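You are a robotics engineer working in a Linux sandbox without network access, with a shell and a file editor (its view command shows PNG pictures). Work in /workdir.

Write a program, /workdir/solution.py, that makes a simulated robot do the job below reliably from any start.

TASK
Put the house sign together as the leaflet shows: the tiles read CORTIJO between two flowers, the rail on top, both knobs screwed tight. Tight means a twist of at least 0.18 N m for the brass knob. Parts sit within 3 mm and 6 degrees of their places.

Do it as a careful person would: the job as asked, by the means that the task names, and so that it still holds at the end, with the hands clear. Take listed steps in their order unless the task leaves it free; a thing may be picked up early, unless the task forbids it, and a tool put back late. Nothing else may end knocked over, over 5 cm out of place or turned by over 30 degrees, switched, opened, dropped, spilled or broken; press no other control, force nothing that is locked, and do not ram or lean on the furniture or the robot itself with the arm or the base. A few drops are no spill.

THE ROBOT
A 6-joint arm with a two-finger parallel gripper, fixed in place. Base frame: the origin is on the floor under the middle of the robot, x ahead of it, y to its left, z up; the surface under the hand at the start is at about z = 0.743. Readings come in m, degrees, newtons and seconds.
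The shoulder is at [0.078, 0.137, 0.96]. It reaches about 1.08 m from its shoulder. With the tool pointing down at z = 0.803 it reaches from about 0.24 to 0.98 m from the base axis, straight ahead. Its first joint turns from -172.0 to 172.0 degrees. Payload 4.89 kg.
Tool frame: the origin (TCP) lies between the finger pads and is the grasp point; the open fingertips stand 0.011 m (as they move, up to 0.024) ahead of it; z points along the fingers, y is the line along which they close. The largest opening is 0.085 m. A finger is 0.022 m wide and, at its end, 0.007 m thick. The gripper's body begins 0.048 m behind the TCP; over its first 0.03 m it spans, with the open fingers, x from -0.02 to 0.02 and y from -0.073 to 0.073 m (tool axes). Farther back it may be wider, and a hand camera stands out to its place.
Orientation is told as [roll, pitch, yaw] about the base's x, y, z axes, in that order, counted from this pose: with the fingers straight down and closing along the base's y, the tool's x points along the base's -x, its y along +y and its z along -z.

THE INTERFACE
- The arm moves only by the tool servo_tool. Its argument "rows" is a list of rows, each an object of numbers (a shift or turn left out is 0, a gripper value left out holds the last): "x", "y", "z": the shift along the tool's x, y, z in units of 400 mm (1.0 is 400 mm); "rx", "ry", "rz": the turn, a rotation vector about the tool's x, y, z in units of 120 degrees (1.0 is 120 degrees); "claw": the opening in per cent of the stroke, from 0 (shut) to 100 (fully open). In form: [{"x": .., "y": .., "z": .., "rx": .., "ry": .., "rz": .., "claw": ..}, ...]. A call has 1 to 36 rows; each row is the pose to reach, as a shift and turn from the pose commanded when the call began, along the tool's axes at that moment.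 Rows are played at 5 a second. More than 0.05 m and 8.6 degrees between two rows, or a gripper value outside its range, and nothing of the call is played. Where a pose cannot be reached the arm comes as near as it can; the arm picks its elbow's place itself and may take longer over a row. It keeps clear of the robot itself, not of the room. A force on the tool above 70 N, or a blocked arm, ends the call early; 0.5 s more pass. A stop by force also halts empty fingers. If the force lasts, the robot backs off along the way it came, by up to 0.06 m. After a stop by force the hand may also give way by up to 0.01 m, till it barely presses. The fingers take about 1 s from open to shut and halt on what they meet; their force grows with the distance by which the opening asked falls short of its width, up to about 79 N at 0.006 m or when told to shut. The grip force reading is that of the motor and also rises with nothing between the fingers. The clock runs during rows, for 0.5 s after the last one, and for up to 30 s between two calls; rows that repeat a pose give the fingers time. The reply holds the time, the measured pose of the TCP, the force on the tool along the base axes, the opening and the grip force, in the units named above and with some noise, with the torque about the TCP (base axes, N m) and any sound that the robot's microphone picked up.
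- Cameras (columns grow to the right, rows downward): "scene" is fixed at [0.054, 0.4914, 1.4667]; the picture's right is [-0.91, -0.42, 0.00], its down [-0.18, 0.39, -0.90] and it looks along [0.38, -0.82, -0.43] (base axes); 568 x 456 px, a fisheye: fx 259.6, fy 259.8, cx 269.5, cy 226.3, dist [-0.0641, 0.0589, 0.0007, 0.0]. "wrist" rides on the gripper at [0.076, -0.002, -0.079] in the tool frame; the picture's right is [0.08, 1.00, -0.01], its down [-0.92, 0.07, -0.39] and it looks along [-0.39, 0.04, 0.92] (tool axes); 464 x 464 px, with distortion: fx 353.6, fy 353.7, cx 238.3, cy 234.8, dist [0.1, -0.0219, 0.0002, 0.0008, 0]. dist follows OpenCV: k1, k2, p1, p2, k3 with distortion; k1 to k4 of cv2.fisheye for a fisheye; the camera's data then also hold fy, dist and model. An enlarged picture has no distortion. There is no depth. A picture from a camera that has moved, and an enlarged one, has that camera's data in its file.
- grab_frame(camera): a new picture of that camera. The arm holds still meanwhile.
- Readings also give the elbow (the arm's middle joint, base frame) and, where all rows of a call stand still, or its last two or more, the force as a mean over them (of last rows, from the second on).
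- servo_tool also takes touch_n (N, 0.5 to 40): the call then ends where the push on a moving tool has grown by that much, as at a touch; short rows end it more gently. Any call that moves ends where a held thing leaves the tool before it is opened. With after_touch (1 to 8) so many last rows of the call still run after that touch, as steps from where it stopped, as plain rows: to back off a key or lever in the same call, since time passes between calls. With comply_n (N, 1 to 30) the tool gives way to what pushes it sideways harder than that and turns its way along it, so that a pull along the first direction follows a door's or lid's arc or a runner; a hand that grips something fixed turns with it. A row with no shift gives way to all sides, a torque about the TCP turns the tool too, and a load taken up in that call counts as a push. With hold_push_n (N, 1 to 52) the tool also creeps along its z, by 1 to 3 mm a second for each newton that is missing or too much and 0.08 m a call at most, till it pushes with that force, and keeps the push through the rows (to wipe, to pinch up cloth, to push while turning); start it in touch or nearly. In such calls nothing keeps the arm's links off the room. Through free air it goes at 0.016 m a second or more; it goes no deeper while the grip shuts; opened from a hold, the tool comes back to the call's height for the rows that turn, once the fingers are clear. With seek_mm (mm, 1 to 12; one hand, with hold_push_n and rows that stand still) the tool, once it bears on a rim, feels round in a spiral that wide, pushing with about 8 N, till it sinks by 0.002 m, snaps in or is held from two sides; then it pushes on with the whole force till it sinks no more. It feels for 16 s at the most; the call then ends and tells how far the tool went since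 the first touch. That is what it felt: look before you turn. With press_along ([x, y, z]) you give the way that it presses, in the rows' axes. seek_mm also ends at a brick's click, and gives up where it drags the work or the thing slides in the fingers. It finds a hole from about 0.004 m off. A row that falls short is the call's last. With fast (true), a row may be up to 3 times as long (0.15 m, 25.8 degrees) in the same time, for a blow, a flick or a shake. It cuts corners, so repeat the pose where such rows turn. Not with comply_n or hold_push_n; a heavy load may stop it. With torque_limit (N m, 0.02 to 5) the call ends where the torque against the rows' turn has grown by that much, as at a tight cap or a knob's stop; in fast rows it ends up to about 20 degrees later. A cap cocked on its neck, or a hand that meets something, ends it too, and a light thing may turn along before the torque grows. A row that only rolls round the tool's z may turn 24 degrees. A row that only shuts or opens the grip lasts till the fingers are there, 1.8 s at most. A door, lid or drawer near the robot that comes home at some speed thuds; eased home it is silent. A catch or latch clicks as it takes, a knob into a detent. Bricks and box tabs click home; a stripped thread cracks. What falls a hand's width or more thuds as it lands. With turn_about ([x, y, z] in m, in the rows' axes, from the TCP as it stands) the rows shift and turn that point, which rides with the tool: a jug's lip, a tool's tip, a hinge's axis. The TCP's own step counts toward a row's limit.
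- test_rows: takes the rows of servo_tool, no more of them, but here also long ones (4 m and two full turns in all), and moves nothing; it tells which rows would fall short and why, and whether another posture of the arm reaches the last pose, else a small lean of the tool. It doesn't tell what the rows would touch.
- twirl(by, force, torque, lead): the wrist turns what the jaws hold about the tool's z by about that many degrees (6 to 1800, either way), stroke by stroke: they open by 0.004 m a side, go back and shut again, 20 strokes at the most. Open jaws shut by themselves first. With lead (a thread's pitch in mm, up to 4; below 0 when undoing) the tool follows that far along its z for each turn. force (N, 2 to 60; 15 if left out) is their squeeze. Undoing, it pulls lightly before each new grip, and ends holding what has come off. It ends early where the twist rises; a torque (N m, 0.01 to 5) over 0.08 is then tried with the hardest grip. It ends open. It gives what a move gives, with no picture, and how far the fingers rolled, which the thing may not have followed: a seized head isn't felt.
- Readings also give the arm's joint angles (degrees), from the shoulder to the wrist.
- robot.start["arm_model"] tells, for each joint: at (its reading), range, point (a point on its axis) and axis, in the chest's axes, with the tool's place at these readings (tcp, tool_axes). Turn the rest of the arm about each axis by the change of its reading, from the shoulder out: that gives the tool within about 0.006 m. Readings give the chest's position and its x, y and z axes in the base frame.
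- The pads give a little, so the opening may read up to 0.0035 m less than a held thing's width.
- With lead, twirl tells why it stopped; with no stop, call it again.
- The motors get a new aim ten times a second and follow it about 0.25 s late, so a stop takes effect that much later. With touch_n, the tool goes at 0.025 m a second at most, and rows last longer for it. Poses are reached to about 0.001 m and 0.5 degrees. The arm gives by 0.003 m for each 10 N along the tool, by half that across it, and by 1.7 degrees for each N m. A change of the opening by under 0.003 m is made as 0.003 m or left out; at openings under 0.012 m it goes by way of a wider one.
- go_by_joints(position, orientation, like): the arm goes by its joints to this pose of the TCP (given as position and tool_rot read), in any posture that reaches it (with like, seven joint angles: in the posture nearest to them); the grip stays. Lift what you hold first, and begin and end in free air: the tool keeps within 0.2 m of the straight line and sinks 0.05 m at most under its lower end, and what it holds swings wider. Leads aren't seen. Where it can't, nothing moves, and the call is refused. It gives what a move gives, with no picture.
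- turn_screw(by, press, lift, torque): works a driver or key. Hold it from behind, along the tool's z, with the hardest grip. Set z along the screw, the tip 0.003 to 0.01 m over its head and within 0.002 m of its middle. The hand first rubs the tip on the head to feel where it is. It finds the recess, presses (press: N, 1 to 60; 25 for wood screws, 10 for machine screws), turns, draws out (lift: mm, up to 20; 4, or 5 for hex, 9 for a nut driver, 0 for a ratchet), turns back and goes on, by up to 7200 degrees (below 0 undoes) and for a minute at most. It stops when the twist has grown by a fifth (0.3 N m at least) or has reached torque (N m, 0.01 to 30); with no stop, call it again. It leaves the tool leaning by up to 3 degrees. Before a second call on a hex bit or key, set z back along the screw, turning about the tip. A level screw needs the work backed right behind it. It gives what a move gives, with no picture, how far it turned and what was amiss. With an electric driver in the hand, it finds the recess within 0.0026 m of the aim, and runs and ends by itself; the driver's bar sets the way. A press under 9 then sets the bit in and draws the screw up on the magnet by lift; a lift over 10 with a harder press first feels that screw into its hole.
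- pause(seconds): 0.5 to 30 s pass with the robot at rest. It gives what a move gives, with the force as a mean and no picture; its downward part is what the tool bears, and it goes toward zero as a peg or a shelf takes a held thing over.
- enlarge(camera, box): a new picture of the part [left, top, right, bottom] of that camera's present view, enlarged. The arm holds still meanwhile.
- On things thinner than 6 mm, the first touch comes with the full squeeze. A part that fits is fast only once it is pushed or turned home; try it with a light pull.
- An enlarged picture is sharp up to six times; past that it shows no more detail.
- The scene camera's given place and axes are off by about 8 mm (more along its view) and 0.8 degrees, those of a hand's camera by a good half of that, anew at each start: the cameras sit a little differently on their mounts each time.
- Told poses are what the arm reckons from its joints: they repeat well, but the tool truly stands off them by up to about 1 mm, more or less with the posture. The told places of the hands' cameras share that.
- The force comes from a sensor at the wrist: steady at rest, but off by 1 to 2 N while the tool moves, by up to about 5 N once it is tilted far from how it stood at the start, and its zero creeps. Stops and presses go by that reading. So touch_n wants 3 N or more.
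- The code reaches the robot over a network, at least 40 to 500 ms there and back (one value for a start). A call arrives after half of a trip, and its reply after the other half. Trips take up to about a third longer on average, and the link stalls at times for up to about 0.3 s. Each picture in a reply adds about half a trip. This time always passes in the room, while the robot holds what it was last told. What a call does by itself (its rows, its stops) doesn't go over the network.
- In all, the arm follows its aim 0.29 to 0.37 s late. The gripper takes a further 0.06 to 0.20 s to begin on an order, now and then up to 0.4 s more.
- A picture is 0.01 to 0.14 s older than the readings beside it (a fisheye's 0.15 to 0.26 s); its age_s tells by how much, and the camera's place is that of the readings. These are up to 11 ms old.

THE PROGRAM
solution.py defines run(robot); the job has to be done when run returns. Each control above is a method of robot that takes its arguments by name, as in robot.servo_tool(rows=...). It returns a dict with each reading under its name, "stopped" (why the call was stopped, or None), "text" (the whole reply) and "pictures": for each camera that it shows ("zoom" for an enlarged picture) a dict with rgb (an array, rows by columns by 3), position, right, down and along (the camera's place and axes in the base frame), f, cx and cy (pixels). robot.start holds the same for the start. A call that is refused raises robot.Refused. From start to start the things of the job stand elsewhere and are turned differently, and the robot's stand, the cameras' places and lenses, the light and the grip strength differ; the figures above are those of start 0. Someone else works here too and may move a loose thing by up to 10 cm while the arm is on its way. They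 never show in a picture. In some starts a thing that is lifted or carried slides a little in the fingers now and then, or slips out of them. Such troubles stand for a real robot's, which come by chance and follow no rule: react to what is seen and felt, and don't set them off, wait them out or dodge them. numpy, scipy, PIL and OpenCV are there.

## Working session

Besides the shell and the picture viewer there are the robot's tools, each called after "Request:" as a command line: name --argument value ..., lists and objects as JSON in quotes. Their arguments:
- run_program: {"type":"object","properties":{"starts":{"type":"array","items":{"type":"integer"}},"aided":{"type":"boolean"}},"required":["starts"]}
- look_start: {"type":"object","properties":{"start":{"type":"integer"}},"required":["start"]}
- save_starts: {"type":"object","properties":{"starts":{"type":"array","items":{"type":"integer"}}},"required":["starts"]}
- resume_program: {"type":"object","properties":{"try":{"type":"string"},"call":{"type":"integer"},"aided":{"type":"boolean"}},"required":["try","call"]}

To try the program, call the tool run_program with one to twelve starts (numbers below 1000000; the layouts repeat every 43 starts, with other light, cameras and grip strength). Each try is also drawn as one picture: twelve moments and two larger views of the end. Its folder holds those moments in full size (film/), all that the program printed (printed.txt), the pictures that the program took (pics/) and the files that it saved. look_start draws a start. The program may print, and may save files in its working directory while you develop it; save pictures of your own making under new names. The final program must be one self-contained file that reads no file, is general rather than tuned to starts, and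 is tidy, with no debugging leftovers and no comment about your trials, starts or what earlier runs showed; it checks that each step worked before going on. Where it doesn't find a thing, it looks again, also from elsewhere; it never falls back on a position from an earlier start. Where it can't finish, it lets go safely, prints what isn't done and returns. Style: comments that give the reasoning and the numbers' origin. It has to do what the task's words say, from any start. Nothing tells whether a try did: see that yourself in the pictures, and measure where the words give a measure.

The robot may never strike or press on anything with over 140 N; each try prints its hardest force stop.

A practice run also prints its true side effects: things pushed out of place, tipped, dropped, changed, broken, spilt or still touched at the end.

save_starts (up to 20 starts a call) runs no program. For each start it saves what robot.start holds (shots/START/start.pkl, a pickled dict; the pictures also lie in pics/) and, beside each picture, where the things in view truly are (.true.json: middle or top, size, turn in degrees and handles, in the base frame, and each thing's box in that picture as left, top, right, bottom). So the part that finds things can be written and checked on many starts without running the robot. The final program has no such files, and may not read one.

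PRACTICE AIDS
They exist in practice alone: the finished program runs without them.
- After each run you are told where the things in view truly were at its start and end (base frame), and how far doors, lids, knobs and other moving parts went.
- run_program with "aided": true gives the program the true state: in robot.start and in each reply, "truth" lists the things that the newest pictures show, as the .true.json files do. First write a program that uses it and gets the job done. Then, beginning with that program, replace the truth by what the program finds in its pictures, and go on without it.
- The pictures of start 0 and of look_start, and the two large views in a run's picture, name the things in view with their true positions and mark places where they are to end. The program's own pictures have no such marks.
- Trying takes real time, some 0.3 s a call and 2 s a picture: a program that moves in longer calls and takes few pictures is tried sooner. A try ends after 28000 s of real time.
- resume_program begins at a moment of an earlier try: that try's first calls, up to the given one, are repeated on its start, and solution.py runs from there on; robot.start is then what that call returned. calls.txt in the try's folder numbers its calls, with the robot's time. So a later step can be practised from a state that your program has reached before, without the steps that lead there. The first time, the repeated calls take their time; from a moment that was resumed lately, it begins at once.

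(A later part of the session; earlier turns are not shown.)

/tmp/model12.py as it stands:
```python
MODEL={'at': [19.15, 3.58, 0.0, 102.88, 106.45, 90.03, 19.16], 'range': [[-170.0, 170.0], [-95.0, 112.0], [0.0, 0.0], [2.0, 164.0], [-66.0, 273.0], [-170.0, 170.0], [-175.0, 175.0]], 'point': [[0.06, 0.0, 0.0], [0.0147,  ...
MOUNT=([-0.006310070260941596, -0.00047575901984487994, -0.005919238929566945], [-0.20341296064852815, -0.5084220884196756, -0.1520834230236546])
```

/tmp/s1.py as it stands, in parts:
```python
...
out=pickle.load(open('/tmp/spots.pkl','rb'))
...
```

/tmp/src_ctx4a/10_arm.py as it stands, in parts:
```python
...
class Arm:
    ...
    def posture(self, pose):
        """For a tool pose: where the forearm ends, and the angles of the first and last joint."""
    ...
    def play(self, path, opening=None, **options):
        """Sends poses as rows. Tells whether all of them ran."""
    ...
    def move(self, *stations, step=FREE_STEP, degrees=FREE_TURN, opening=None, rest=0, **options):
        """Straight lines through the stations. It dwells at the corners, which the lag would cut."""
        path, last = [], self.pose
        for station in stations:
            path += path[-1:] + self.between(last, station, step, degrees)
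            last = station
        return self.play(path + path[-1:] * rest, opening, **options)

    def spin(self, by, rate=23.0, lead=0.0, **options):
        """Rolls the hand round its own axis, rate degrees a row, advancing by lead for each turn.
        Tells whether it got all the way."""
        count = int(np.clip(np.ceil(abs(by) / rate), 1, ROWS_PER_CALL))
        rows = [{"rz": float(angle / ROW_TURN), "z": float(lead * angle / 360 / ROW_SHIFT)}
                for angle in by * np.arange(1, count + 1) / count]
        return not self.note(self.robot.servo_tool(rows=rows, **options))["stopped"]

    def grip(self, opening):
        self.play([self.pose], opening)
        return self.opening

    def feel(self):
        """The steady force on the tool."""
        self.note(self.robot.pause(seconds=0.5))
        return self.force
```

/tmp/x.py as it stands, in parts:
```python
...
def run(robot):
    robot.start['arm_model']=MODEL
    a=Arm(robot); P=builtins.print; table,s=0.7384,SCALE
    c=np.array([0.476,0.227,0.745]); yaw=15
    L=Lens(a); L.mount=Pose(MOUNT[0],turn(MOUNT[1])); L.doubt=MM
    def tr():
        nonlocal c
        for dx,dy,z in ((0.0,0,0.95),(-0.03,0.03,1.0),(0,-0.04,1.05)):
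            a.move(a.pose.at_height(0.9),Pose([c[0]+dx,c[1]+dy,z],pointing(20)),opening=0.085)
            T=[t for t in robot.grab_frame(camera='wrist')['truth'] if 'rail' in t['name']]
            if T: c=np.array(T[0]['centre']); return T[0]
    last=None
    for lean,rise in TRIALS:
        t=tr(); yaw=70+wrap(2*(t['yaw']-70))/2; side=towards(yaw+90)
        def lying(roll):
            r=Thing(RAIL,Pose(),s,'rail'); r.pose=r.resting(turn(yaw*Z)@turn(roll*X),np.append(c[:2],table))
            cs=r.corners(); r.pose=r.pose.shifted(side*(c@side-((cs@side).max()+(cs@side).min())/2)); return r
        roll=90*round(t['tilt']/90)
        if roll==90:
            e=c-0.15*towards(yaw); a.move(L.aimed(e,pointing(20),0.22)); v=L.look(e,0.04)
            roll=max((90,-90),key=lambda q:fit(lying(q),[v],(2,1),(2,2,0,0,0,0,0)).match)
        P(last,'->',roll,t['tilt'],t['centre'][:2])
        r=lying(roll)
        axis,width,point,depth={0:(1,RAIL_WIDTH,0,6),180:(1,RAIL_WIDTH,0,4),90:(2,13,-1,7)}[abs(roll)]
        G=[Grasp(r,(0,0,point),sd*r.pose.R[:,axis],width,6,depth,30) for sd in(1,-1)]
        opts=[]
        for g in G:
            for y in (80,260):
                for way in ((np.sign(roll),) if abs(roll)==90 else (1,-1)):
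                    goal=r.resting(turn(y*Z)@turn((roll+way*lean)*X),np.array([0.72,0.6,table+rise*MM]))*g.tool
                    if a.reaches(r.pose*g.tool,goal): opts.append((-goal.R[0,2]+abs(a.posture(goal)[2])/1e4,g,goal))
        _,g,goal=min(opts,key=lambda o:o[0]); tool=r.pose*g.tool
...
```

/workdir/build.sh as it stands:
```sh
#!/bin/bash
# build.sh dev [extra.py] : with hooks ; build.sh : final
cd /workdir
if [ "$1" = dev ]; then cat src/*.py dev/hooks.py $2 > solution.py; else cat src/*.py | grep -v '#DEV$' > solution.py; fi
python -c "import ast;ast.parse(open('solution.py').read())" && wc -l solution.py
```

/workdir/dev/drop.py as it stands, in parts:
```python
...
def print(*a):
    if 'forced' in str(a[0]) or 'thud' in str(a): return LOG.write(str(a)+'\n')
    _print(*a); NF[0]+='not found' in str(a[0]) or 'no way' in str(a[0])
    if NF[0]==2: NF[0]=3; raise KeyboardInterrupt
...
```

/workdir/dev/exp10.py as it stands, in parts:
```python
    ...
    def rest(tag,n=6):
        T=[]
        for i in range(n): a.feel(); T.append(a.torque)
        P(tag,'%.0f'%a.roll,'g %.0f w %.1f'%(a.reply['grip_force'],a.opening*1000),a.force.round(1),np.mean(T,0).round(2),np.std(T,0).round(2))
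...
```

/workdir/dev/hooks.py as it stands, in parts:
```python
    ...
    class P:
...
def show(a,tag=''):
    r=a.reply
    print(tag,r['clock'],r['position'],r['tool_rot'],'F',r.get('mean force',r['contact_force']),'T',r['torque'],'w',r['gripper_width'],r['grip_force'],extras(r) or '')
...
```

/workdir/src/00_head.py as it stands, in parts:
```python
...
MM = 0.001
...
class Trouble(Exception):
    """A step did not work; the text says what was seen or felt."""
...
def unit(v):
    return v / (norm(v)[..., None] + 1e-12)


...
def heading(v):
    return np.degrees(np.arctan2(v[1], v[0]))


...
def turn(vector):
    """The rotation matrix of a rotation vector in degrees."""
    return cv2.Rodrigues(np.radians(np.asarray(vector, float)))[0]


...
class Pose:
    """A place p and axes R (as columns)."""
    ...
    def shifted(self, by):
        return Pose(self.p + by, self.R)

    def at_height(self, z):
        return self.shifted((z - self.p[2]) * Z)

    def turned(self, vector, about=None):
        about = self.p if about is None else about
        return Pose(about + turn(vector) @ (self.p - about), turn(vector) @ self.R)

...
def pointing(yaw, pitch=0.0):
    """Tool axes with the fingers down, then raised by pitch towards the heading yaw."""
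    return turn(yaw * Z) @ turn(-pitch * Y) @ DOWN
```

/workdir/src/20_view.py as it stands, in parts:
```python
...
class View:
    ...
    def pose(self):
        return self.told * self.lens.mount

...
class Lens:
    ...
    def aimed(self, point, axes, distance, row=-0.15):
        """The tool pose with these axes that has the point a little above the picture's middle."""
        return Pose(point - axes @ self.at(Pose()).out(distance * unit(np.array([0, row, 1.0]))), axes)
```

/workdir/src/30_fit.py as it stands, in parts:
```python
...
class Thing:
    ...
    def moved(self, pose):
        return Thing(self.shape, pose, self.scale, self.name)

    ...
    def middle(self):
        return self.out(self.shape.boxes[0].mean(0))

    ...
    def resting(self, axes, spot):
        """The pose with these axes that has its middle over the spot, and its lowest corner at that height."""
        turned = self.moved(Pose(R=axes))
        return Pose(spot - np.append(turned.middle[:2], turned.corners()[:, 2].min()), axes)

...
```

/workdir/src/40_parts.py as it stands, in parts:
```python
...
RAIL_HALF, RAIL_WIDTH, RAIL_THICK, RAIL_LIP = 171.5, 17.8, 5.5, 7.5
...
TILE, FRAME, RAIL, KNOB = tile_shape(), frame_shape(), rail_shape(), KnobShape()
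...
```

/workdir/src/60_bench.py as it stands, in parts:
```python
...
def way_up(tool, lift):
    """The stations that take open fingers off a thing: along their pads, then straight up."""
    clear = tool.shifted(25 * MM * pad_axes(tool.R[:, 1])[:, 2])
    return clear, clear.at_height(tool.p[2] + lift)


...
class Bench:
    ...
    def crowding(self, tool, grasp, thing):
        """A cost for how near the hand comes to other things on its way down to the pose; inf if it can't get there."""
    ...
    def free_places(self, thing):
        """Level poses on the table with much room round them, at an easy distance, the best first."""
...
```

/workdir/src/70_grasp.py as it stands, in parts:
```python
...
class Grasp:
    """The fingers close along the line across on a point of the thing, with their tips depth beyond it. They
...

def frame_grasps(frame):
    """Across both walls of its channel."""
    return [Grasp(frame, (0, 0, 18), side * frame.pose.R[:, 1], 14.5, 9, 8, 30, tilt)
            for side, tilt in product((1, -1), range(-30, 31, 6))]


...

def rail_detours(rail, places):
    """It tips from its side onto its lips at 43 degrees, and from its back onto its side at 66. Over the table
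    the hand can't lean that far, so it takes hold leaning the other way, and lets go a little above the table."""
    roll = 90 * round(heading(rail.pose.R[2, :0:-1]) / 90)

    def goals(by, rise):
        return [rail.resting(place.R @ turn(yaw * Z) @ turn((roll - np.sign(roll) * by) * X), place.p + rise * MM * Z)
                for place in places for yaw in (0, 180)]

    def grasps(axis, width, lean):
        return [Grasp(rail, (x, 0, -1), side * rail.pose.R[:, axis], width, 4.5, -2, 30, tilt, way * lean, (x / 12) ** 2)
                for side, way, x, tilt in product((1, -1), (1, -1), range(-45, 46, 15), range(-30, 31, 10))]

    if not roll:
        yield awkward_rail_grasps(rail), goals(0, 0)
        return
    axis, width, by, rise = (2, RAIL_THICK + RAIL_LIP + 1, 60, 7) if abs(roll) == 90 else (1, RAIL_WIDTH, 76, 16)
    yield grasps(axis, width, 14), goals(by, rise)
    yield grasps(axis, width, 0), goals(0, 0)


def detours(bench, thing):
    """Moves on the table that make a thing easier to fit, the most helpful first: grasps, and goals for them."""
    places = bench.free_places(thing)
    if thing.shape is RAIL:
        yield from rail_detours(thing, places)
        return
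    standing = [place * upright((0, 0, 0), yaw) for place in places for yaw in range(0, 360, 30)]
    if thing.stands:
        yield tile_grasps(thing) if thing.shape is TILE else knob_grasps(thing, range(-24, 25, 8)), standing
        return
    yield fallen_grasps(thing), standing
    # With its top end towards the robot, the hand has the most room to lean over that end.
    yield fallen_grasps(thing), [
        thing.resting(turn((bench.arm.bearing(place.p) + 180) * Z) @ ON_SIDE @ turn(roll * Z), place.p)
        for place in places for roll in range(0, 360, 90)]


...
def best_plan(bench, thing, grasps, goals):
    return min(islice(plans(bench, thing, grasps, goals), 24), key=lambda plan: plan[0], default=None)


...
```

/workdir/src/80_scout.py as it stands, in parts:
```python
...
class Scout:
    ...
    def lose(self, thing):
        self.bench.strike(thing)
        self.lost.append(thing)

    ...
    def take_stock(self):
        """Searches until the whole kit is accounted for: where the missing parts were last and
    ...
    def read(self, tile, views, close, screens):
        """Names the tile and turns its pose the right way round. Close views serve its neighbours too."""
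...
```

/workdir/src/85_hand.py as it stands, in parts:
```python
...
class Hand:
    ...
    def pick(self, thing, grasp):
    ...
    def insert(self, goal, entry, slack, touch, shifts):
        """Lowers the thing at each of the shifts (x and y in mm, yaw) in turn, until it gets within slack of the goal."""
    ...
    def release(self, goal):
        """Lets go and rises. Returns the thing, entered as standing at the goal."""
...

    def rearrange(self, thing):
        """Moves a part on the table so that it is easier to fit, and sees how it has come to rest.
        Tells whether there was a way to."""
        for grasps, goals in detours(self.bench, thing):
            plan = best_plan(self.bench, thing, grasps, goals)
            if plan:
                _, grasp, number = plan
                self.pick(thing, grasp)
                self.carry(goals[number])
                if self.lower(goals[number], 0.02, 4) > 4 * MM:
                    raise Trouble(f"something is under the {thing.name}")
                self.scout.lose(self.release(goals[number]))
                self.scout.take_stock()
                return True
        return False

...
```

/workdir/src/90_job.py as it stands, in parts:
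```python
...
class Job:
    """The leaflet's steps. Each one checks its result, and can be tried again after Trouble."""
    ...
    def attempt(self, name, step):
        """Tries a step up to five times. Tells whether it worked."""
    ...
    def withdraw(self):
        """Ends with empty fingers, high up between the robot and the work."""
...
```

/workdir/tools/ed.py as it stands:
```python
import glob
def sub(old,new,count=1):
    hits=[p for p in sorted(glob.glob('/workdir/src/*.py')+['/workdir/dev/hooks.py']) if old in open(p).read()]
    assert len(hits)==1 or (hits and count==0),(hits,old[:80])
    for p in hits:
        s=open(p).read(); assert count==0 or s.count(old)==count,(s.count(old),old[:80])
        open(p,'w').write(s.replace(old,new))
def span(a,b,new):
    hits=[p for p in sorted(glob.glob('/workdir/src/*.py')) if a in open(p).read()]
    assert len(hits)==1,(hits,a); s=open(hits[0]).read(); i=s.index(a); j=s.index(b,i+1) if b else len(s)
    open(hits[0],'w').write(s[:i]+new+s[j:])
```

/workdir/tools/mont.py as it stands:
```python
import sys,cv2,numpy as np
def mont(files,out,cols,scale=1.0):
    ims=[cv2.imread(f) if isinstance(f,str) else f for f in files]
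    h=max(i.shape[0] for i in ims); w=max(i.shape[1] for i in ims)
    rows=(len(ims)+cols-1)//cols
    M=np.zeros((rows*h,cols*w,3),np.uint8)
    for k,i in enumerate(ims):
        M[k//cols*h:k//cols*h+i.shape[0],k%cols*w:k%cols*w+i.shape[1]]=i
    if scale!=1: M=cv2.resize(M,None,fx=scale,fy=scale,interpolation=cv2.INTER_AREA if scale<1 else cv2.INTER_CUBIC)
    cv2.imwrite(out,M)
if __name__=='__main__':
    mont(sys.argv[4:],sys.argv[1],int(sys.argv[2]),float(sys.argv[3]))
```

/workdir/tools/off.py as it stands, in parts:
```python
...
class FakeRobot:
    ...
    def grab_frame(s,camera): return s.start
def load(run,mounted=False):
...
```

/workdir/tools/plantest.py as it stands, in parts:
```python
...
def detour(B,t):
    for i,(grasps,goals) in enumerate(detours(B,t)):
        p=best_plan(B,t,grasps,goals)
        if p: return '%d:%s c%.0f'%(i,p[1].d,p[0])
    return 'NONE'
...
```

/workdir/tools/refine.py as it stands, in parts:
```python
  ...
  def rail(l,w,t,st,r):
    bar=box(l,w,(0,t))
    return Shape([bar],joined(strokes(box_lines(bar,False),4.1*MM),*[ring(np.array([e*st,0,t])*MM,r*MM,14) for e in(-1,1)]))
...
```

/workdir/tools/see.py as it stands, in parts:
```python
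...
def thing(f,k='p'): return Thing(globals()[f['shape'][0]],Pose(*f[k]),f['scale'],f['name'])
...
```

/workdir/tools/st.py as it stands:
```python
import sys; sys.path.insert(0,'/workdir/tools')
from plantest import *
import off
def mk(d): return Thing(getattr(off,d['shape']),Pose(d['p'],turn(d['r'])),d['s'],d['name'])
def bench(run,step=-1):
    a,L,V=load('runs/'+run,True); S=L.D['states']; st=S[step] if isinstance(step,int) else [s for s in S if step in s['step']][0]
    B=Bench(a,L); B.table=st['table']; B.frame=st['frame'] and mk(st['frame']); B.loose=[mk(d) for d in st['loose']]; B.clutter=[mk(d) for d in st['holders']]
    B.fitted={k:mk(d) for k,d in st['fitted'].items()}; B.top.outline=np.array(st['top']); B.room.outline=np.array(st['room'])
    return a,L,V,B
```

Request:
resume_program --try "029_start8612" --call 767 --aided true

```text
start 8612: the program crashed; ended at 1861 s after 58 calls; force stops 0; side effects: none; picture: runs/037_start8612/film.png
truly, at the start (base frame, m): iron sign frame middle [0.585, 0.339, 0.783], turned 177.0 degrees; flower tile middle [0.606, 0.042, 0.774], turned 68.0 degrees; letter c tile middle [0.552, 0.568, 0.774], turned 76.0 degrees; letter o tile middle [0.532, 0.484, 0.774], turned 76.0 degrees; letter r tile middle [0.551, 0.655, 0.774], turned 71.0 degrees; letter t tile middle [0.629, 0.178, 0.774], turned 71.0 degrees; letter i tile middle [0.603, 0.099, 0.774], turned 74.0 degrees; letter j tile middle [0.616, 0.138, 0.774], turned -108.0 degrees; letter o tile middle [0.563, 0.61, 0.774], turned 76.0 degrees; flower tile middle [0.542, 0.526, 0.774], turned 73.0 degrees; top rail middle [0.72, 0.571, 0.745], turned -100.0 degrees; brass knob middle [0.83, 0.179, 0.751], turned 52.0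 degrees; brass knob middle [0.779, 0.06, 0.755], turned -64.0 degrees
truly, at the end (base frame, m): 
truly, parts that move: kitchen light switch turns from -10 (shut) to 10 (open) degrees: 10 at the start, 10 to 10 on the way, 10 at the end
None -> 180 180 [0.476, 0.227]
180 lean 55 rise 38 w 17.6 -> 180 180 [0.728, 0.599]
180 lean 55 rise 38 w 17.6 -> 180 180 [0.727, 0.599]
180 lean 55 rise 38 w 17.6 -> 180 180 [0.728, 0.6]
180 lean 55 rise 46 w 17.6 -> 90 84 [0.712, 0.601]
90 lean 55 rise 46 w 12.5 -> 180 180 [0.717, 0.6]
Traceback (most recent call last):
  File "solution.py", line 2239, in run
    t=tr(); yaw=70+wrap(2*(t['yaw']-70))/2; side=towards(yaw+90)
                           ~^^^^^^^
TypeError: 'NoneType' object is not subscriptable
```

```bash
cd /workdir && python - <<'EOF'
s=open('dev/exp11.py').read()
a=s.index("        axis,width,point,depth=")
s=s[:a]+'''        if lean is None:
            soft=rise
            cands=[r.moved(r.pose.turned(y*Z)) for y in (0,180)]; r=min(cands,key=lambda q:q.pose.R[1,0])
            foot=r.out(-RAIL_HALF*MM*X); axis=np.cross(r.pose.R[:,0],Z); pin=r.out(np.array([150,0,2.75])*MM)
            g=min((Grasp(r,(150,0,0),sd*r.pose.R[:,1],RAIL_WIDTH,6,6,30) for sd in(1,-1)),key=lambda g:abs(abs(a.posture(r.pose*g.tool)[2])-90))
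            tool=r.pose*g.tool
            a.move(tool.at_height(0.9),tool.shifted(0.03*Z),opening=g.opening); a.move(tool,step=5*MM,touch_n=6); w=a.grip(0); a.grip(w+6*MM); a.grip(w-soft*MM)
            def st(tag): a.feel(); P(' ',tag,'%.1f %.0f'%(a.opening*1000,a.reply['grip_force']),a.force.round(0),[(t['tilt'],t['foot_top_z']) for t in robot.grab_frame(camera='wrist')['truth'] if 'rail' in t['name']])
            def arc(tool): return [tool.turned(-90*t*axis,pin).turned(40*t*axis,foot) for t in np.linspace(0,1,25)]
            a.play(arc(tool)); st('up')
            a.spin(-180*np.sign(a.roll),8); st('spun')
            down=arc(tool.turned(180*Z,pin))[::-1]
            a.play([p.shifted(20*MM*Z) for p in down]); st('down')
            a.move(a.pose.at_height(tool.p[2]),step=2*MM,touch_n=5); st('set %.1f'%((a.pose.p[2]-tool.p[2])*1000))
            a.grip(g.opening); a.move(*way_up(a.pose,0.03),step=0.012); last='flip %g'%soft
            continue
'''+s[a:]
open('dev/exp11.py','w').write(s)
EOF
(cat /tmp/model12.py; echo "SCALE=0.987; OPEN=0.0; TRIALS=[(0,1),(None,1.5),(None,2),(None,2.5)]"; cat dev/exp11.py) > /tmp/x.py; ./build.sh dev /tmp/x.py
```

```text
2278 solution.py
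```

Request:
resume_program --try "029_start8612" --call 767 --aided true

```text
start 8612: the program crashed; ended at 1767 s after 15 calls; force stops 0; side effects: none; picture: runs/038_start8612/film.png
truly, at the start (base frame, m): iron sign frame middle [0.585, 0.339, 0.783], turned 177.0 degrees; flower tile middle [0.606, 0.042, 0.774], turned 68.0 degrees; letter c tile middle [0.552, 0.568, 0.774], turned 76.0 degrees; letter o tile middle [0.532, 0.484, 0.774], turned 76.0 degrees; letter r tile middle [0.551, 0.655, 0.774], turned 71.0 degrees; letter t tile middle [0.629, 0.178, 0.774], turned 71.0 degrees; letter i tile middle [0.603, 0.099, 0.774], turned 74.0 degrees; letter j tile middle [0.616, 0.138, 0.774], turned -108.0 degrees; letter o tile middle [0.563, 0.61, 0.774], turned 76.0 degrees; flower tile middle [0.542, 0.526, 0.774], turned 73.0 degrees; top rail middle [0.72, 0.571, 0.745], turned -100.0 degrees; brass knob middle [0.83, 0.179, 0.751], turned 52.0 degrees; brass knob middle [0.779, 0.06, 0.755], turned -64.0 degrees
truly, at the end (base frame, m): 
truly, parts that move: kitchen light switch turns from -10 (shut) to 10 (open) degrees: 10 at the start, 10 to 10 on the way, 10 at the end
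None -> 180 180 [0.476, 0.227]
Traceback (most recent call last):
  File "solution.py", line 2239, in run
    t=tr(); yaw=70+wrap(2*(t['yaw']-70))/2; side=towards(yaw+90)
                           ~^^^^^^^
TypeError: 'NoneType' object is not subscriptable
```

```bash
cd /workdir && python - <<'EOF'
s=open('dev/exp11.py').read()
a=s.index("        for dx,dy,z in"); b=s.index("    last=None")
s=s[:a]+'''        for y,d in ((70,0.3),(20,0.25),(100,0.38),(45,0.2)):
            a.move(a.pose.at_height(0.9),L.aimed(c,pointing(y),d),opening=0.085)
            T=[t for cam in ('wrist','scene') for t in robot.grab_frame(camera=cam)['truth'] if 'rail' in t['name']]
            if T: c=np.array(T[0]['centre']); return T[0]
'''+s[b:]
open('dev/exp11.py','w').write(s)
EOF
(cat /tmp/model12.py; echo "SCALE=0.987; OPEN=0.0; TRIALS=[(0,1),(None,1.5),(None,2),(None,2.5)]"; cat dev/exp11.py) > /tmp/x.py; ./build.sh dev /tmp/x.py
```

```text
2278 solution.py
```

Request:
resume_program --try "029_start8612" --call 767 --aided true

```text
start 8612: the program crashed; ended at 1772 s after 22 calls; force stops 0; side effects: none; picture: runs/039_start8612/film.png
truly, at the start (base frame, m): iron sign frame middle [0.585, 0.339, 0.783], turned 177.0 degrees; flower tile middle [0.606, 0.042, 0.774], turned 68.0 degrees; letter c tile middle [0.552, 0.568, 0.774], turned 76.0 degrees; letter o tile middle [0.532, 0.484, 0.774], turned 76.0 degrees; letter r tile middle [0.551, 0.655, 0.774], turned 71.0 degrees; letter t tile middle [0.629, 0.178, 0.774], turned 71.0 degrees; letter i tile middle [0.603, 0.099, 0.774], turned 74.0 degrees; letter j tile middle [0.616, 0.138, 0.774], turned -108.0 degrees; letter o tile middle [0.563, 0.61, 0.774], turned 76.0 degrees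; flower tile middle [0.542, 0.526, 0.774], turned 73.0 degrees; top rail middle [0.72, 0.571, 0.745], turned -100.0 degrees; brass knob middle [0.83, 0.179, 0.751], turned 52.0 degrees; brass knob middle [0.779, 0.06, 0.755], turned -64.0 degrees
truly, at the end (base frame, m): 
truly, parts that move: kitchen light switch turns from -10 (shut) to 10 (open) degrees: 10 at the start, 10 to 10 on the way, 10 at the end
None -> 180 180 [0.476, 0.227]
Traceback (most recent call last):
  File "solution.py", line 2239, in run
    t=tr(); yaw=70+wrap(2*(t['yaw']-70))/2; side=towards(yaw+90)
                           ~^^^^^^^
TypeError: 'NoneType' object is not subscriptable
```

```bash
cd /workdir && python - <<'EOF'
import sys,glob,cv2; sys.path.insert(0,'tools')
from mont import mont
f=sorted(glob.glob('runs/039_start8612/pics/*.png'))
mont([cv2.resize(cv2.imread(x),(400,340)) for x in f[2:4]+f[-3:-2]],'/tmp/a.png',3)
EOF
```

```text
(no output)
```

View /tmp/a.png

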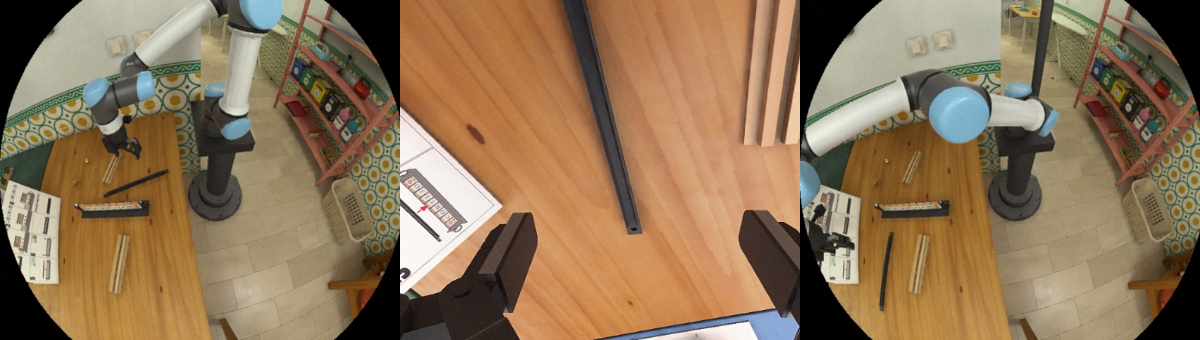

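```bash
cd /workdir && cat > /tmp/e.py <<'EOF'
import sys; sys.path.insert(0,'tools')
from ed import *
span('def rail_detours(rail, places):','    standing = [place','''def detours(bench, thing):
    """Moves on the table that make a thing easier to fit, the most helpful first: grasps, and goals for them."""
    places = bench.free_places(thing)
    if thing.shape is RAIL:
        roll, grasps = 90 * round(heading(thing.pose.R[2, :0:-1]) / 90), awkward_rail_grasps
        if abs(roll) == 90:  # it tips onto its back at 24 degrees, but onto its lips only where the hand can't lean
            roll, grasps = roll + 38 * np.sign(roll), sideways_rail_grasps
        yield grasps(thing), [thing.resting(place.R @ turn(yaw * Z) @ turn(roll * X), place.p)
                              for place in places for yaw in (0, 180)]
        return
''')
sub('''def frame_grasps(frame):''','''def sideways_rail_grasps(rail):
    """Lying on its side, by its back and its upper lip."""
    return [Grasp(rail, (x, 0, -1), side * rail.pose.R[:, 2], RAIL_THICK + RAIL_LIP, 6, -1, 30, tilt, 0, (x / 12) ** 2)
            for side, x, tilt in product((1, -1), range(-45, 46, 15), range(-30, 31, 10))]


def frame_grasps(frame):''')
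sub('''    def rearrange(self, thing):
        """Moves a part on the table so that it is easier to fit, and sees how it has come to rest.
        Tells whether there was a way to."""
''','''    def turn_over(self, rail):
        """Held lightly by one end, the rail swivels in the fingers. With its other end on the table it is raised
        until it is in line with the hand, rolled over, and laid down again. Tells whether there was room to."""
        arm, bench = self.arm, self.bench
        for end, side in product((1, -1), (1, -1)):
            grasp = Grasp(rail, (end * 150, 0, 0), side * rail.pose.R[:, 1], RAIL_WIDTH, 6, 6, 30)
            pin, foot = rail.out(np.array([(end * x, 0, RAIL_THICK / 2) for x in (150, -RAIL_HALF)]) * MM)
            tool, axis = rail.pose * grasp.tool, unit(np.cross(pin - foot, Z))
            up, down = [[tool.turned(yaw * Z, pin).turned(-90 * share * axis, pin).turned(40 * share * axis, foot)
                         for share in np.linspace(0.15, 1, 22)] for yaw in (0, 180)]
            if all(bench.crowding(pose, grasp, rail) < 3 for pose in [tool] + up + down):
                self.pick(rail, grasp)
                arm.grip(arm.opening - 1.5 * MM)
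                if not (arm.play(up) and arm.spin(arm.posture(down[-1])[2] - arm.roll, 8) and arm.play(down[::-1])):
                    raise Trouble("the rail could not be turned over")
                arm.move(arm.pose.at_height(tool.p[2]), step=2 * MM, touch_n=4)
                show(arm, '  turned over %.1f' % ((arm.pose.p[2] - tool.p[2]) * 1000))  #DEV
                self.scout.lose(self.release(rail.pose.turned(180 * rail.pose.R[:, 0])))
                self.scout.take_stock()
                return True
        return False

    def rearrange(self, thing):
        """Moves a part on the table so that it is easier to fit, and sees how it has come to rest.
        Tells whether there was a way to."""
        if thing.shape is RAIL and thing.pose.R[2, 2] < -0.99 and self.turn_over(thing):
            return True
''')
EOF
python /tmp/e.py
cat > tools/mkresume.py <<'EOF'
"""mkresume.py RUN STEP 'python code run after restoring (job, b=bench)' [last step] -> /tmp/x.py"""
import sys,pickle,os
run,step,code=sys.argv[1:4]; last=sys.argv[4] if len(sys.argv)>4 else 'zzz'
D=pickle.load(open(f'/workdir/runs/{run}/shots.pkl','rb')); st=[s for s in D['states'] if step in s['step']][0]
n=int(run.split('start')[1]); m=pickle.load(open(f'/workdir/shots/{n if os.path.exists(f"/workdir/shots/{n}") else n%43%40}/start.pkl','rb'))['arm_model']
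open('/tmp/x.py','w').write(f'''
STATE={st!r}
def _run(robot):
    robot.start['arm_model']={m!r}
    job=Job(robot); b=job.bench; st=STATE
    def mk(d): return Thing(globals()[d['shape']],Pose(d['p'],turn(d['r'])),d['s'],d['name'])
    b.lens.mount,b.lens.doubt=Pose(st['mount'][0],turn(st['mount'][1])),MM
    b.table=st['table']; b.frame=job.scout.last_frame=mk(st['frame']); b.loose=[mk(d) for d in st['loose']]; b.clutter=[mk(d) for d in st['holders']]
    b.fitted={{k:mk(d) for k,d in st['fitted'].items()}}; b.top.outline=np.array(st['top']); b.room.outline=np.array(st['room'])
    job.scout.bearing=st['bearing']; job.scout.wood=0.35
    {code}
    steps=list(job.steps()); steps=steps[[s[0] for s in steps].index(st['step']):]
    while steps and job.attempt(*steps[0]):
        if {last!r} in steps.pop(0)[0]: break
    job.withdraw(); print('left',len(steps))
''')
print('call',st['call'])
EOF
python tools/mkresume.py 029_start8612 "the rail" "r=[t for t in b.loose if t.shape is RAIL][0]; r.pose=upright([.476,.227,.746],15); job.scout.lose(r)" "the rail"; ./build.sh dev /tmp/x.py
```

```text
call 412
2249 solution.py
```

Request:
resume_program --try "029_start8612" --call 767 --aided true

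```text
start 8612: the program ran to its end; ended at 3332 s after 745 calls; force stops 0; side effects: none; picture: runs/040_start8612/film.png
truly, at the start (base frame, m): iron sign frame middle [0.585, 0.339, 0.783], turned 177.0 degrees; flower tile middle [0.606, 0.042, 0.774], turned 68.0 degrees; letter c tile middle [0.552, 0.568, 0.774], turned 76.0 degrees; letter o tile middle [0.532, 0.484, 0.774], turned 76.0 degrees; letter r tile middle [0.551, 0.655, 0.774], turned 71.0 degrees; letter t tile middle [0.629, 0.178, 0.774], turned 71.0 degrees; letter i tile middle [0.603, 0.099, 0.774], turned 74.0 degrees; letter j tile middle [0.616, 0.138, 0.774], turned -108.0 degrees; letter o tile middle [0.563, 0.61, 0.774], turned 76.0 degrees; flower tile middle [0.542, 0.526, 0.774], turned 73.0 degrees; top rail middle [0.72, 0.571, 0.745], turned -100.0 degrees; brass knob middle [0.83, 0.179, 0.751], turned 52.0 degrees; brass knob middle [0.779, 0.06, 0.755], turned -64.0 degrees
truly, at the end (base frame, m): iron sign frame middle [0.585, 0.341, 0.783], turned 177.0 degrees; flower tile middle [0.453, 0.347, 0.78], turned 178.0 degrees; letter c tile middle [0.684, 0.336, 0.78], turned 177.0 degrees; letter o tile middle [0.486, 0.346, 0.78], turned 178.0 degrees; letter r tile middle [0.618, 0.339, 0.78], turned 177.0 degrees; letter t tile middle [0.585, 0.341, 0.78], turned 177.0 degrees; letter i tile middle [0.552, 0.342, 0.78], turned 177.0 degrees; letter j tile middle [0.518, 0.344, 0.78], turned 177.0 degrees; letter o tile middle [0.651, 0.338, 0.78], turned 177.0 degrees; flower tile middle [0.717, 0.335, 0.78], turned 177.0 degrees; top rail middle [0.48, 0.218, 0.745], turned -165.0 degrees; brass knob middle [0.83, 0.179, 0.751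], turned 52.0 degrees; brass knob middle [0.779, 0.06, 0.755], turned -64.0 degrees; short tile holder middle [0.609, 0.119, 0.747], turned -109.0 degrees; long tile holder middle [0.553, 0.568, 0.747], turned -104.0 degrees
truly, parts that move: kitchen light switch turns from -10 (shut) to 10 (open) degrees: 10 at the start, 10 to 10 on the way, 10 at the end; pantry light switch turns from -10 (shut) to 10 (open) degrees: 10 at the start, 10 to 10 on the way, 10 at the end
Trouble with the rail: there is no way to take the rail to its place.
Trouble with the rail: there is no way to take the rail to its place.
Trouble with the rail: there is no way to take the rail to its place.
Trouble with the rail: a move ended early: stopped in row 3: the held thing left the tool; the commanded pose 
Trouble with the rail: there is no way to take the rail to its place.
left 5
real 1115 pics 228 calls 517
```

```bash
cd /workdir && grep -B4 -A8 "held thing left" runs/040_start8612/log.txt | cut -c1-180 | head -24; cat > /tmp/e.py <<'EOF'
import sys; sys.path.insert(0,'tools')
from ed import *
span('def detours(bench, thing):','    standing = [place','''def turning_ways(bench, rail, pose):
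    """Held lightly by one end, the rail swivels in the fingers. With its other end on the table it can be raised
    until it is in line with the hand, rolled over, and laid down again. Gives a grasp, the way up and the way down."""
    there = rail.moved(pose)
    for end, side in product((1, -1), (1, -1)):
        grasp = Grasp(there, (end * 150, 0, 0), side * pose.R[:, 1], RAIL_WIDTH, 6, 6, 30)
        pin, foot = there.out(np.array([(end * x, 0, RAIL_THICK / 2) for x in (150, -RAIL_HALF)]) * MM)
        tool, axis = pose * grasp.tool, unit(np.cross(pin - foot, Z))
        up, down = [[tool.turned(yaw * Z, pin).turned(-90 * share * axis, pin).turned(40 * share * axis, foot)
                     for share in np.linspace(0, 1, 25)] for yaw in (0, 180)]
        if all(bench.crowding(station, grasp, rail) < 3 for station in up[::3] + down[::3]):
            yield grasp, up[4:], down[:3:-1]  # from and to 3 cm above the table


def detours(bench, thing):
    """Moves on the table that make a thing easier to fit, the most helpful first: grasps, and goals for them."""
    places = bench.free_places(thing)
    if thing.shape is RAIL:
        roll, grasps = 90 * round(heading(thing.pose.R[2, :0:-1]) / 90), awkward_rail_grasps
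        if abs(roll) == 90:  # it tips onto its back at 24 degrees, but onto its lips only where the hand can't lean
            roll, grasps = roll + 38 * np.sign(roll), sideways_rail_grasps
        goals = [thing.resting(place.R @ turn(yaw * Z) @ turn(roll * X), place.p) for place in places for yaw in (0, 180)]
        yield grasps(thing), [goal for goal in goals if abs(roll) < 180 or any(turning_ways(bench, thing, goal))]
        return
''')
span('    def turn_over(self, rail):','    def rearrange(','''    def turn_over(self, rail):
        """Turns the rail from its back onto its lips. Tells whether there was room to."""
        arm = self.arm
        for grasp, up, down in turning_ways(self.bench, rail, rail.pose):
            self.pick(rail, grasp)
            arm.grip(arm.opening - 1.5 * MM)
            if not (arm.play(up) and arm.spin(arm.posture(down[0])[2] - arm.roll, 8) and arm.play(down)):
                raise Trouble("the rail could not be turned over")
            arm.move(arm.pose.shifted(-0.035 * Z), step=2 * MM, touch_n=4)
            show(arm, '  turned over')  #DEV
            self.scout.lose(self.release(rail.pose.turned(180 * rail.pose.R[:, 0])))
            self.scout.take_stock()
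            return True
        return False

''')
EOF
python /tmp/e.py; cat > /tmp/t.py <<'EOF'
import sys; sys.path.insert(0,'tools')
from st import *
import glob
for run in ['029_start8612','029_start28','029_start23','029_start25']+[r.split('/')[1] for r in sorted(glob.glob('runs/027_*'))[:4]]:
    a,L,V,B=bench(run,'rail'); t0=time.time()
    r=[t for t in B.loose if t.shape is RAIL][0]
    r.pose=r.resting(r.pose.R@turn(180*X),np.append(r.middle[:2],B.table))
    g,goals=next(detours(B,r))
    o=(any(turning_ways(B,r,r.pose)),len(B.free_places(r)),len(goals))
    r.pose=r.resting(r.pose.R@turn(90*X),np.append(r.middle[:2],B.table))
    print(run,o,detour(B,r),'%.0f'%(time.time()-t0))
EOF
python /tmp/t.py
```

```text
  hold [-0.   0.  -4.1] [ 0.   0.3 -0. ] 0.84 0.87 TRUE [-0.1 -0.3 -0.9] tilt 180
  lower [ 0.2 -0.1  0.3] stopped in row 13: the force on the tool changed by as much as was asked; the commanded pose now lies on the row's line, as far along as the tool got
  enter 180 rail [0.4802 0.2177 0.7437] yaw -74.8 up -1.00 m 0.85 | true top rail [0.2 0.7] yaw -165.0 tilt 180 z 0.864
  picked rail x0 g8 z-6 w18 t0 l0 look [-0.   0.3  0. ] [0. 0. 0.] m 0.82 w 0.0
   ! 590 2993.5 [0.4803, 0.2171, 0.8632] 0.0 {'stopped in row 3': 'the held thing left the tool; the commanded pose is now the measured one'}
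Trouble with the rail: a move ended early: stopped in row 3: the held thing left the tool; the commanded pose is now the measured one.
  measure frame [-0.5  0.   0. ] [0.   0.   0.01] m 0.92
  enter 187 rail [0.4796 0.2167 0.7437] yaw 105.1 up -1.00 m 0.83 | true top rail [-0.4 -0.3] yaw -165.0 tilt 180 z 0.739
  measure frame [0.3 0.2 0. ] [ 0.    0.   -0.06] m 0.93
  measure rail [ 0.5  0.4 -0. ] [-0.    0.    0.06] m 0.91
  picked rail x0 g8 z-6 w18 t0 l0 look [ 0.   0.1 -0. ] [0. 0. 0.] m 0.83 w 0.0
  hold [ 0.  -0.  -4.3] [-0.   0.2 -0. ] 0.84 0.87 TRUE [-0.5  0.2 -0.1] tilt 180
  lower [-0.6  0.3  0.2] stopped in row 13: the force on the tool changed by as much as was asked; the commanded pose now lies on the row's line, as far along as the tool got
  enter 197 rail [0.4788 0.2172 0.7437] yaw 104.9 up -1.00 m 0.87 | true top rail [-0.2  0.2] yaw -165.0 tilt 180 z 0.739
029_start8612 (True, 13, 14) NONE 5
029_start28 (True, 24, 42) NONE 5
029_start23 (False, 14, 10) NONE 4
029_start25 (True, 24, 42) NONE 6
027_start12928 (True, 24, 44) NONE 5
027_start17234 (True, 24, 40) NONE 6
027_start21535 (True, 24, 44) NONE 8
027_start25837 (True, 24, 34) NONE 6
```

```bash
cd /workdir && cat > /tmp/t3.py <<'EOF'
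import sys; sys.path.insert(0,'tools')
from st import *
a,L,V,B=bench('029_start8612','rail')
r=[t for t in B.loose if t.shape is RAIL][0]; r.scale=0.92
R0=r.pose.R
r.pose=r.resting(R0@turn(90*X),np.append(r.middle[:2],B.table))
for gap,depth,by,rise in product((3,4,6),(-1,-3),(33,38),(0,2)):
    G=[Grasp(r,(0,0,-1),side*r.pose.R[:,2],13,gap,depth,30) for side in(1,-1)]
    goals=[r.resting(R0@turn(y*Z)@turn((90+by)*X),np.append(r.middle[:2],B.table+rise*MM)) for y in(0,180)]
    if best_plan(B,r,G,goals): print((gap,depth,by,rise),end=' ')
EOF
python /tmp/t3.py
```

```text
(3, -1, 33, 0) (3, -1, 33, 2) (3, -1, 38, 2) (3, -3, 33, 0) (3, -3, 33, 2) (3, -3, 38, 0) (3, -3, 38, 2) (4, -1, 33, 0) (4, -1, 33, 2) (4, -1, 38, 2) (4, -3, 33, 0) (4, -3, 33, 2) (4, -3, 38, 0) (4, -3, 38, 2) (6, -1, 33, 2) (6, -3, 33, 0) (6, -3, 33, 2) (6, -3, 38, 2) 
```

```bash
cd /workdir && sed -i 's/RAIL_THICK + RAIL_LIP, 6, -1, 30/RAIL_THICK + RAIL_LIP, 4, -3, 30/; s/roll + 38 \* np.sign(roll)/roll + 37 * np.sign(roll)/' src/70_grasp.py; ./build.sh dev /tmp/x.py; grep enlarge runs/029_start28/calls.txt | sed -n 134p
```

```text
2256 solution.py
403 934.3 s enlarge
```

Request:
resume_program --try "029_start8612" --call 767 --aided true

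```text
start 8612: the program ran to its end; ended at 1975 s after 109 calls; force stops 0; side effects: none; picture: runs/041_start8612/film.png
truly, at the start (base frame, m): iron sign frame middle [0.585, 0.339, 0.783], turned 177.0 degrees; flower tile middle [0.606, 0.042, 0.774], turned 68.0 degrees; letter c tile middle [0.552, 0.568, 0.774], turned 76.0 degrees; letter o tile middle [0.532, 0.484, 0.774], turned 76.0 degrees; letter r tile middle [0.551, 0.655, 0.774], turned 71.0 degrees; letter t tile middle [0.629, 0.178, 0.774], turned 71.0 degrees; letter i tile middle [0.603, 0.099, 0.774], turned 74.0 degrees; letter j tile middle [0.616, 0.138, 0.774], turned -108.0 degrees; letter o tile middle [0.563, 0.61, 0.774], turned 76.0 degrees; flower tile middle [0.542, 0.526, 0.774], turned 73.0 degrees; top rail middle [0.72, 0.571, 0.745], turned -100.0 degrees; brass knob middle [0.83, 0.179, 0.751], turned 52.0 degrees; brass knob middle [0.779, 0.06, 0.755], turned -64.0 degrees
truly, at the end (base frame, m): iron sign frame middle [0.585, 0.341, 0.783], turned 177.0 degrees; letter c tile middle [0.684, 0.336, 0.78], turned 177.0 degrees; letter r tile middle [0.618, 0.339, 0.78], turned 177.0 degrees; letter t tile middle [0.585, 0.341, 0.78], turned 177.0 degrees; letter i tile middle [0.552, 0.342, 0.78], turned 177.0 degrees; letter j tile middle [0.518, 0.344, 0.78], turned 177.0 degrees; letter o tile middle [0.651, 0.337, 0.78], turned 177.0 degrees; flower tile middle [0.717, 0.334, 0.78], turned 177.0 degrees; top rail middle [0.585, 0.34, 0.809], turned -3.0 degrees; brass knob middle [0.83, 0.179, 0.751], turned 52.0 degrees; brass knob middle [0.779, 0.06, 0.755], turned -64.0 degrees; long tile holder middle [0.553, 0.568, 0.747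], turned -104.0 degrees
truly, parts that move: kitchen light switch turns from -10 (shut) to 10 (open) degrees: 10 at the start, 10 to 10 on the way, 10 at the end; pantry light switch turns from -10 (shut) to 10 (open) degrees: 10 at the start, 10 to 10 on the way, 10 at the end
left 4
real 163 pics 38 calls 71
```

```bash
cd /workdir && cut -c1-170 runs/041_start8612/log.txt | grep -v measure; python tools/mkresume.py 029_start28 "the rail" "r=[t for t in b.loose if t.shape is RAIL][0]; r.pose=upright([.6348,.3917,.751],29.4); job.scout.lose(r)" "the rail"; ./build.sh dev /tmp/x.py
```

```text
== the rail call 1 pic 0 t 1741.8 real 1
  enter 4 rail [0.4765 0.2274 0.7437] yaw -75.4 up -1.00 m 0.80 | true top rail [0.5 0.4] yaw -165.0 tilt 180 z 0.739
  picked rail x0 g8 z-6 w18 t0 l0 look [-0. -0. -0.] [0. 0. 0.] m 0.84 w 0.0
  hold [ 0.   0.  -2.1] [ 0.  -1.7  0. ] 0.86 0.88 TRUE [-0.5 -0.2 -0. ] tilt 180
  lower [ 0.6 -0.2  0.1] stopped in row 12: the force on the tool changed by as much as was asked; the commanded pose now lies on the row's line, as far along as the tool
  enter 14 rail [0.4997 0.1571 0.7437] yaw -44.9 up -1.00 m 0.88 | true top rail [-0.3  0.1] yaw -136.0 tilt 180 z 0.863
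  picked rail x150 g6 z-6 w18 t0 l0 look [-0. -0. -0.] [0. 0. 0.] m 0.81 w 0.0
  turned over 1855.3 [0.6053, 0.2632, 0.769] [0.3, 8.2, 44.6] F [-0.3, -0.2, 1.7] T [-0.08, 0.04, -0.01] w 0.0176 19.5 {'stopped in row 18': "the force on the tool change
  enter 28 rail [0.4858 0.1457 0.7457] yaw 44.6 up 1.00 m 0.85 | true top rail [-0.2 -0.3] yaw -135.0 tilt 0 z 0.739
  picked rail x0 g8 z-6 w18 t0 l0 look [-0.  -0.1  0. ] [0. 0. 0.] m 0.92 w 0.0
  hold [-0.  -0.   0.6] [-0.  -0.5 -0. ] 0.94 0.95 TRUE [-0.6  0.1  0.6] tilt 0
  over [-0.  -0.6  0. ] 0.96
  lower [ 0.3  0.7 -0.3] stopped in row 15: the force on the tool changed by as much as was asked; the commanded pose now lies on the row's line, as far along as the tool
  accept rail [-0.2  0.3  0.1] [ 0.   0.1 -0.2] 0.89
left 4
real 163 pics 38 calls 71
call 352
2256 solution.py
```

Request:
resume_program --try "029_start28" --call 403 --aided true

```text
start 28: the program ran to its end; ended at 1209 s after 109 calls; force stops 0; side effects: none; picture: runs/042_start28/film.png
truly, at the start (base frame, m): iron sign frame middle [0.861, 0.252, 0.785], turned -80.0 degrees; flower tile middle [0.601, 0.424, 0.777], turned 73.0 degrees; letter c tile middle [0.649, 0.582, 0.777], turned 73.0 degrees; letter o tile middle [0.637, 0.542, 0.777], turned 73.0 degrees; letter r tile middle [0.563, 0.171, 0.777], turned -111.0 degrees; letter t tile middle [0.578, 0.21, 0.777], turned 69.0 degrees; letter i tile middle [0.594, 0.249, 0.777], turned -111.0 degrees; letter j tile middle [0.625, 0.503, 0.777], turned 75.0 degrees; letter o tile middle [0.547, 0.132, 0.777], turned -111.0 degrees; flower tile middle [0.613, 0.463, 0.777], turned 73.0 degrees; top rail middle [0.736, 0.701, 0.749], turned -99.0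 degrees; brass knob middle [0.776, 0.177, 0.755], turned -11.0 degrees
truly, at the end (base frame, m): iron sign frame middle [0.863, 0.253, 0.785], turned -80.0 degrees; flower tile middle [0.885, 0.129, 0.782], turned -80.0 degrees; letter c tile middle [0.846, 0.345, 0.782], turned -80.0 degrees; letter o tile middle [0.852, 0.315, 0.782], turned -80.0 degrees; letter r tile middle [0.857, 0.283, 0.782], turned -80.0 degrees; letter t tile middle [0.863, 0.252, 0.782], turned -80.0 degrees; letter i tile middle [0.868, 0.221, 0.782], turned -80.0 degrees; letter j tile middle [0.874, 0.191, 0.782], turned -80.0 degrees; letter o tile middle [0.879, 0.16, 0.782], turned -80.0 degrees; flower tile middle [0.841, 0.376, 0.782], turned -80.0 degrees; top rail middle [0.863, 0.253, 0.81], turned -80.0 degrees; brass knob middle [0.776, 0.177, 0.755], turned -11.0 degrees; brass knob middle [0.744, 0.097, 0.755], turned -141.0 degrees; short tile holder middle [0.57, 0.191, 0.751], turned -111.0 degrees; long tile holder middle [0.625, 0.503, 0.751], turned -106.0 degrees
truly, parts that move: kitchen light switch turns from -10 (shut) to 10 (open) degrees: 10 at the start, 10 to 10 on the way, 10 at the end; pantry light switch turns from -10 (shut) to 10 (open) degrees: 10 at the start, 10 to 10 on the way, 10 at the end
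left 4
real 681 pics 38 calls 71
```

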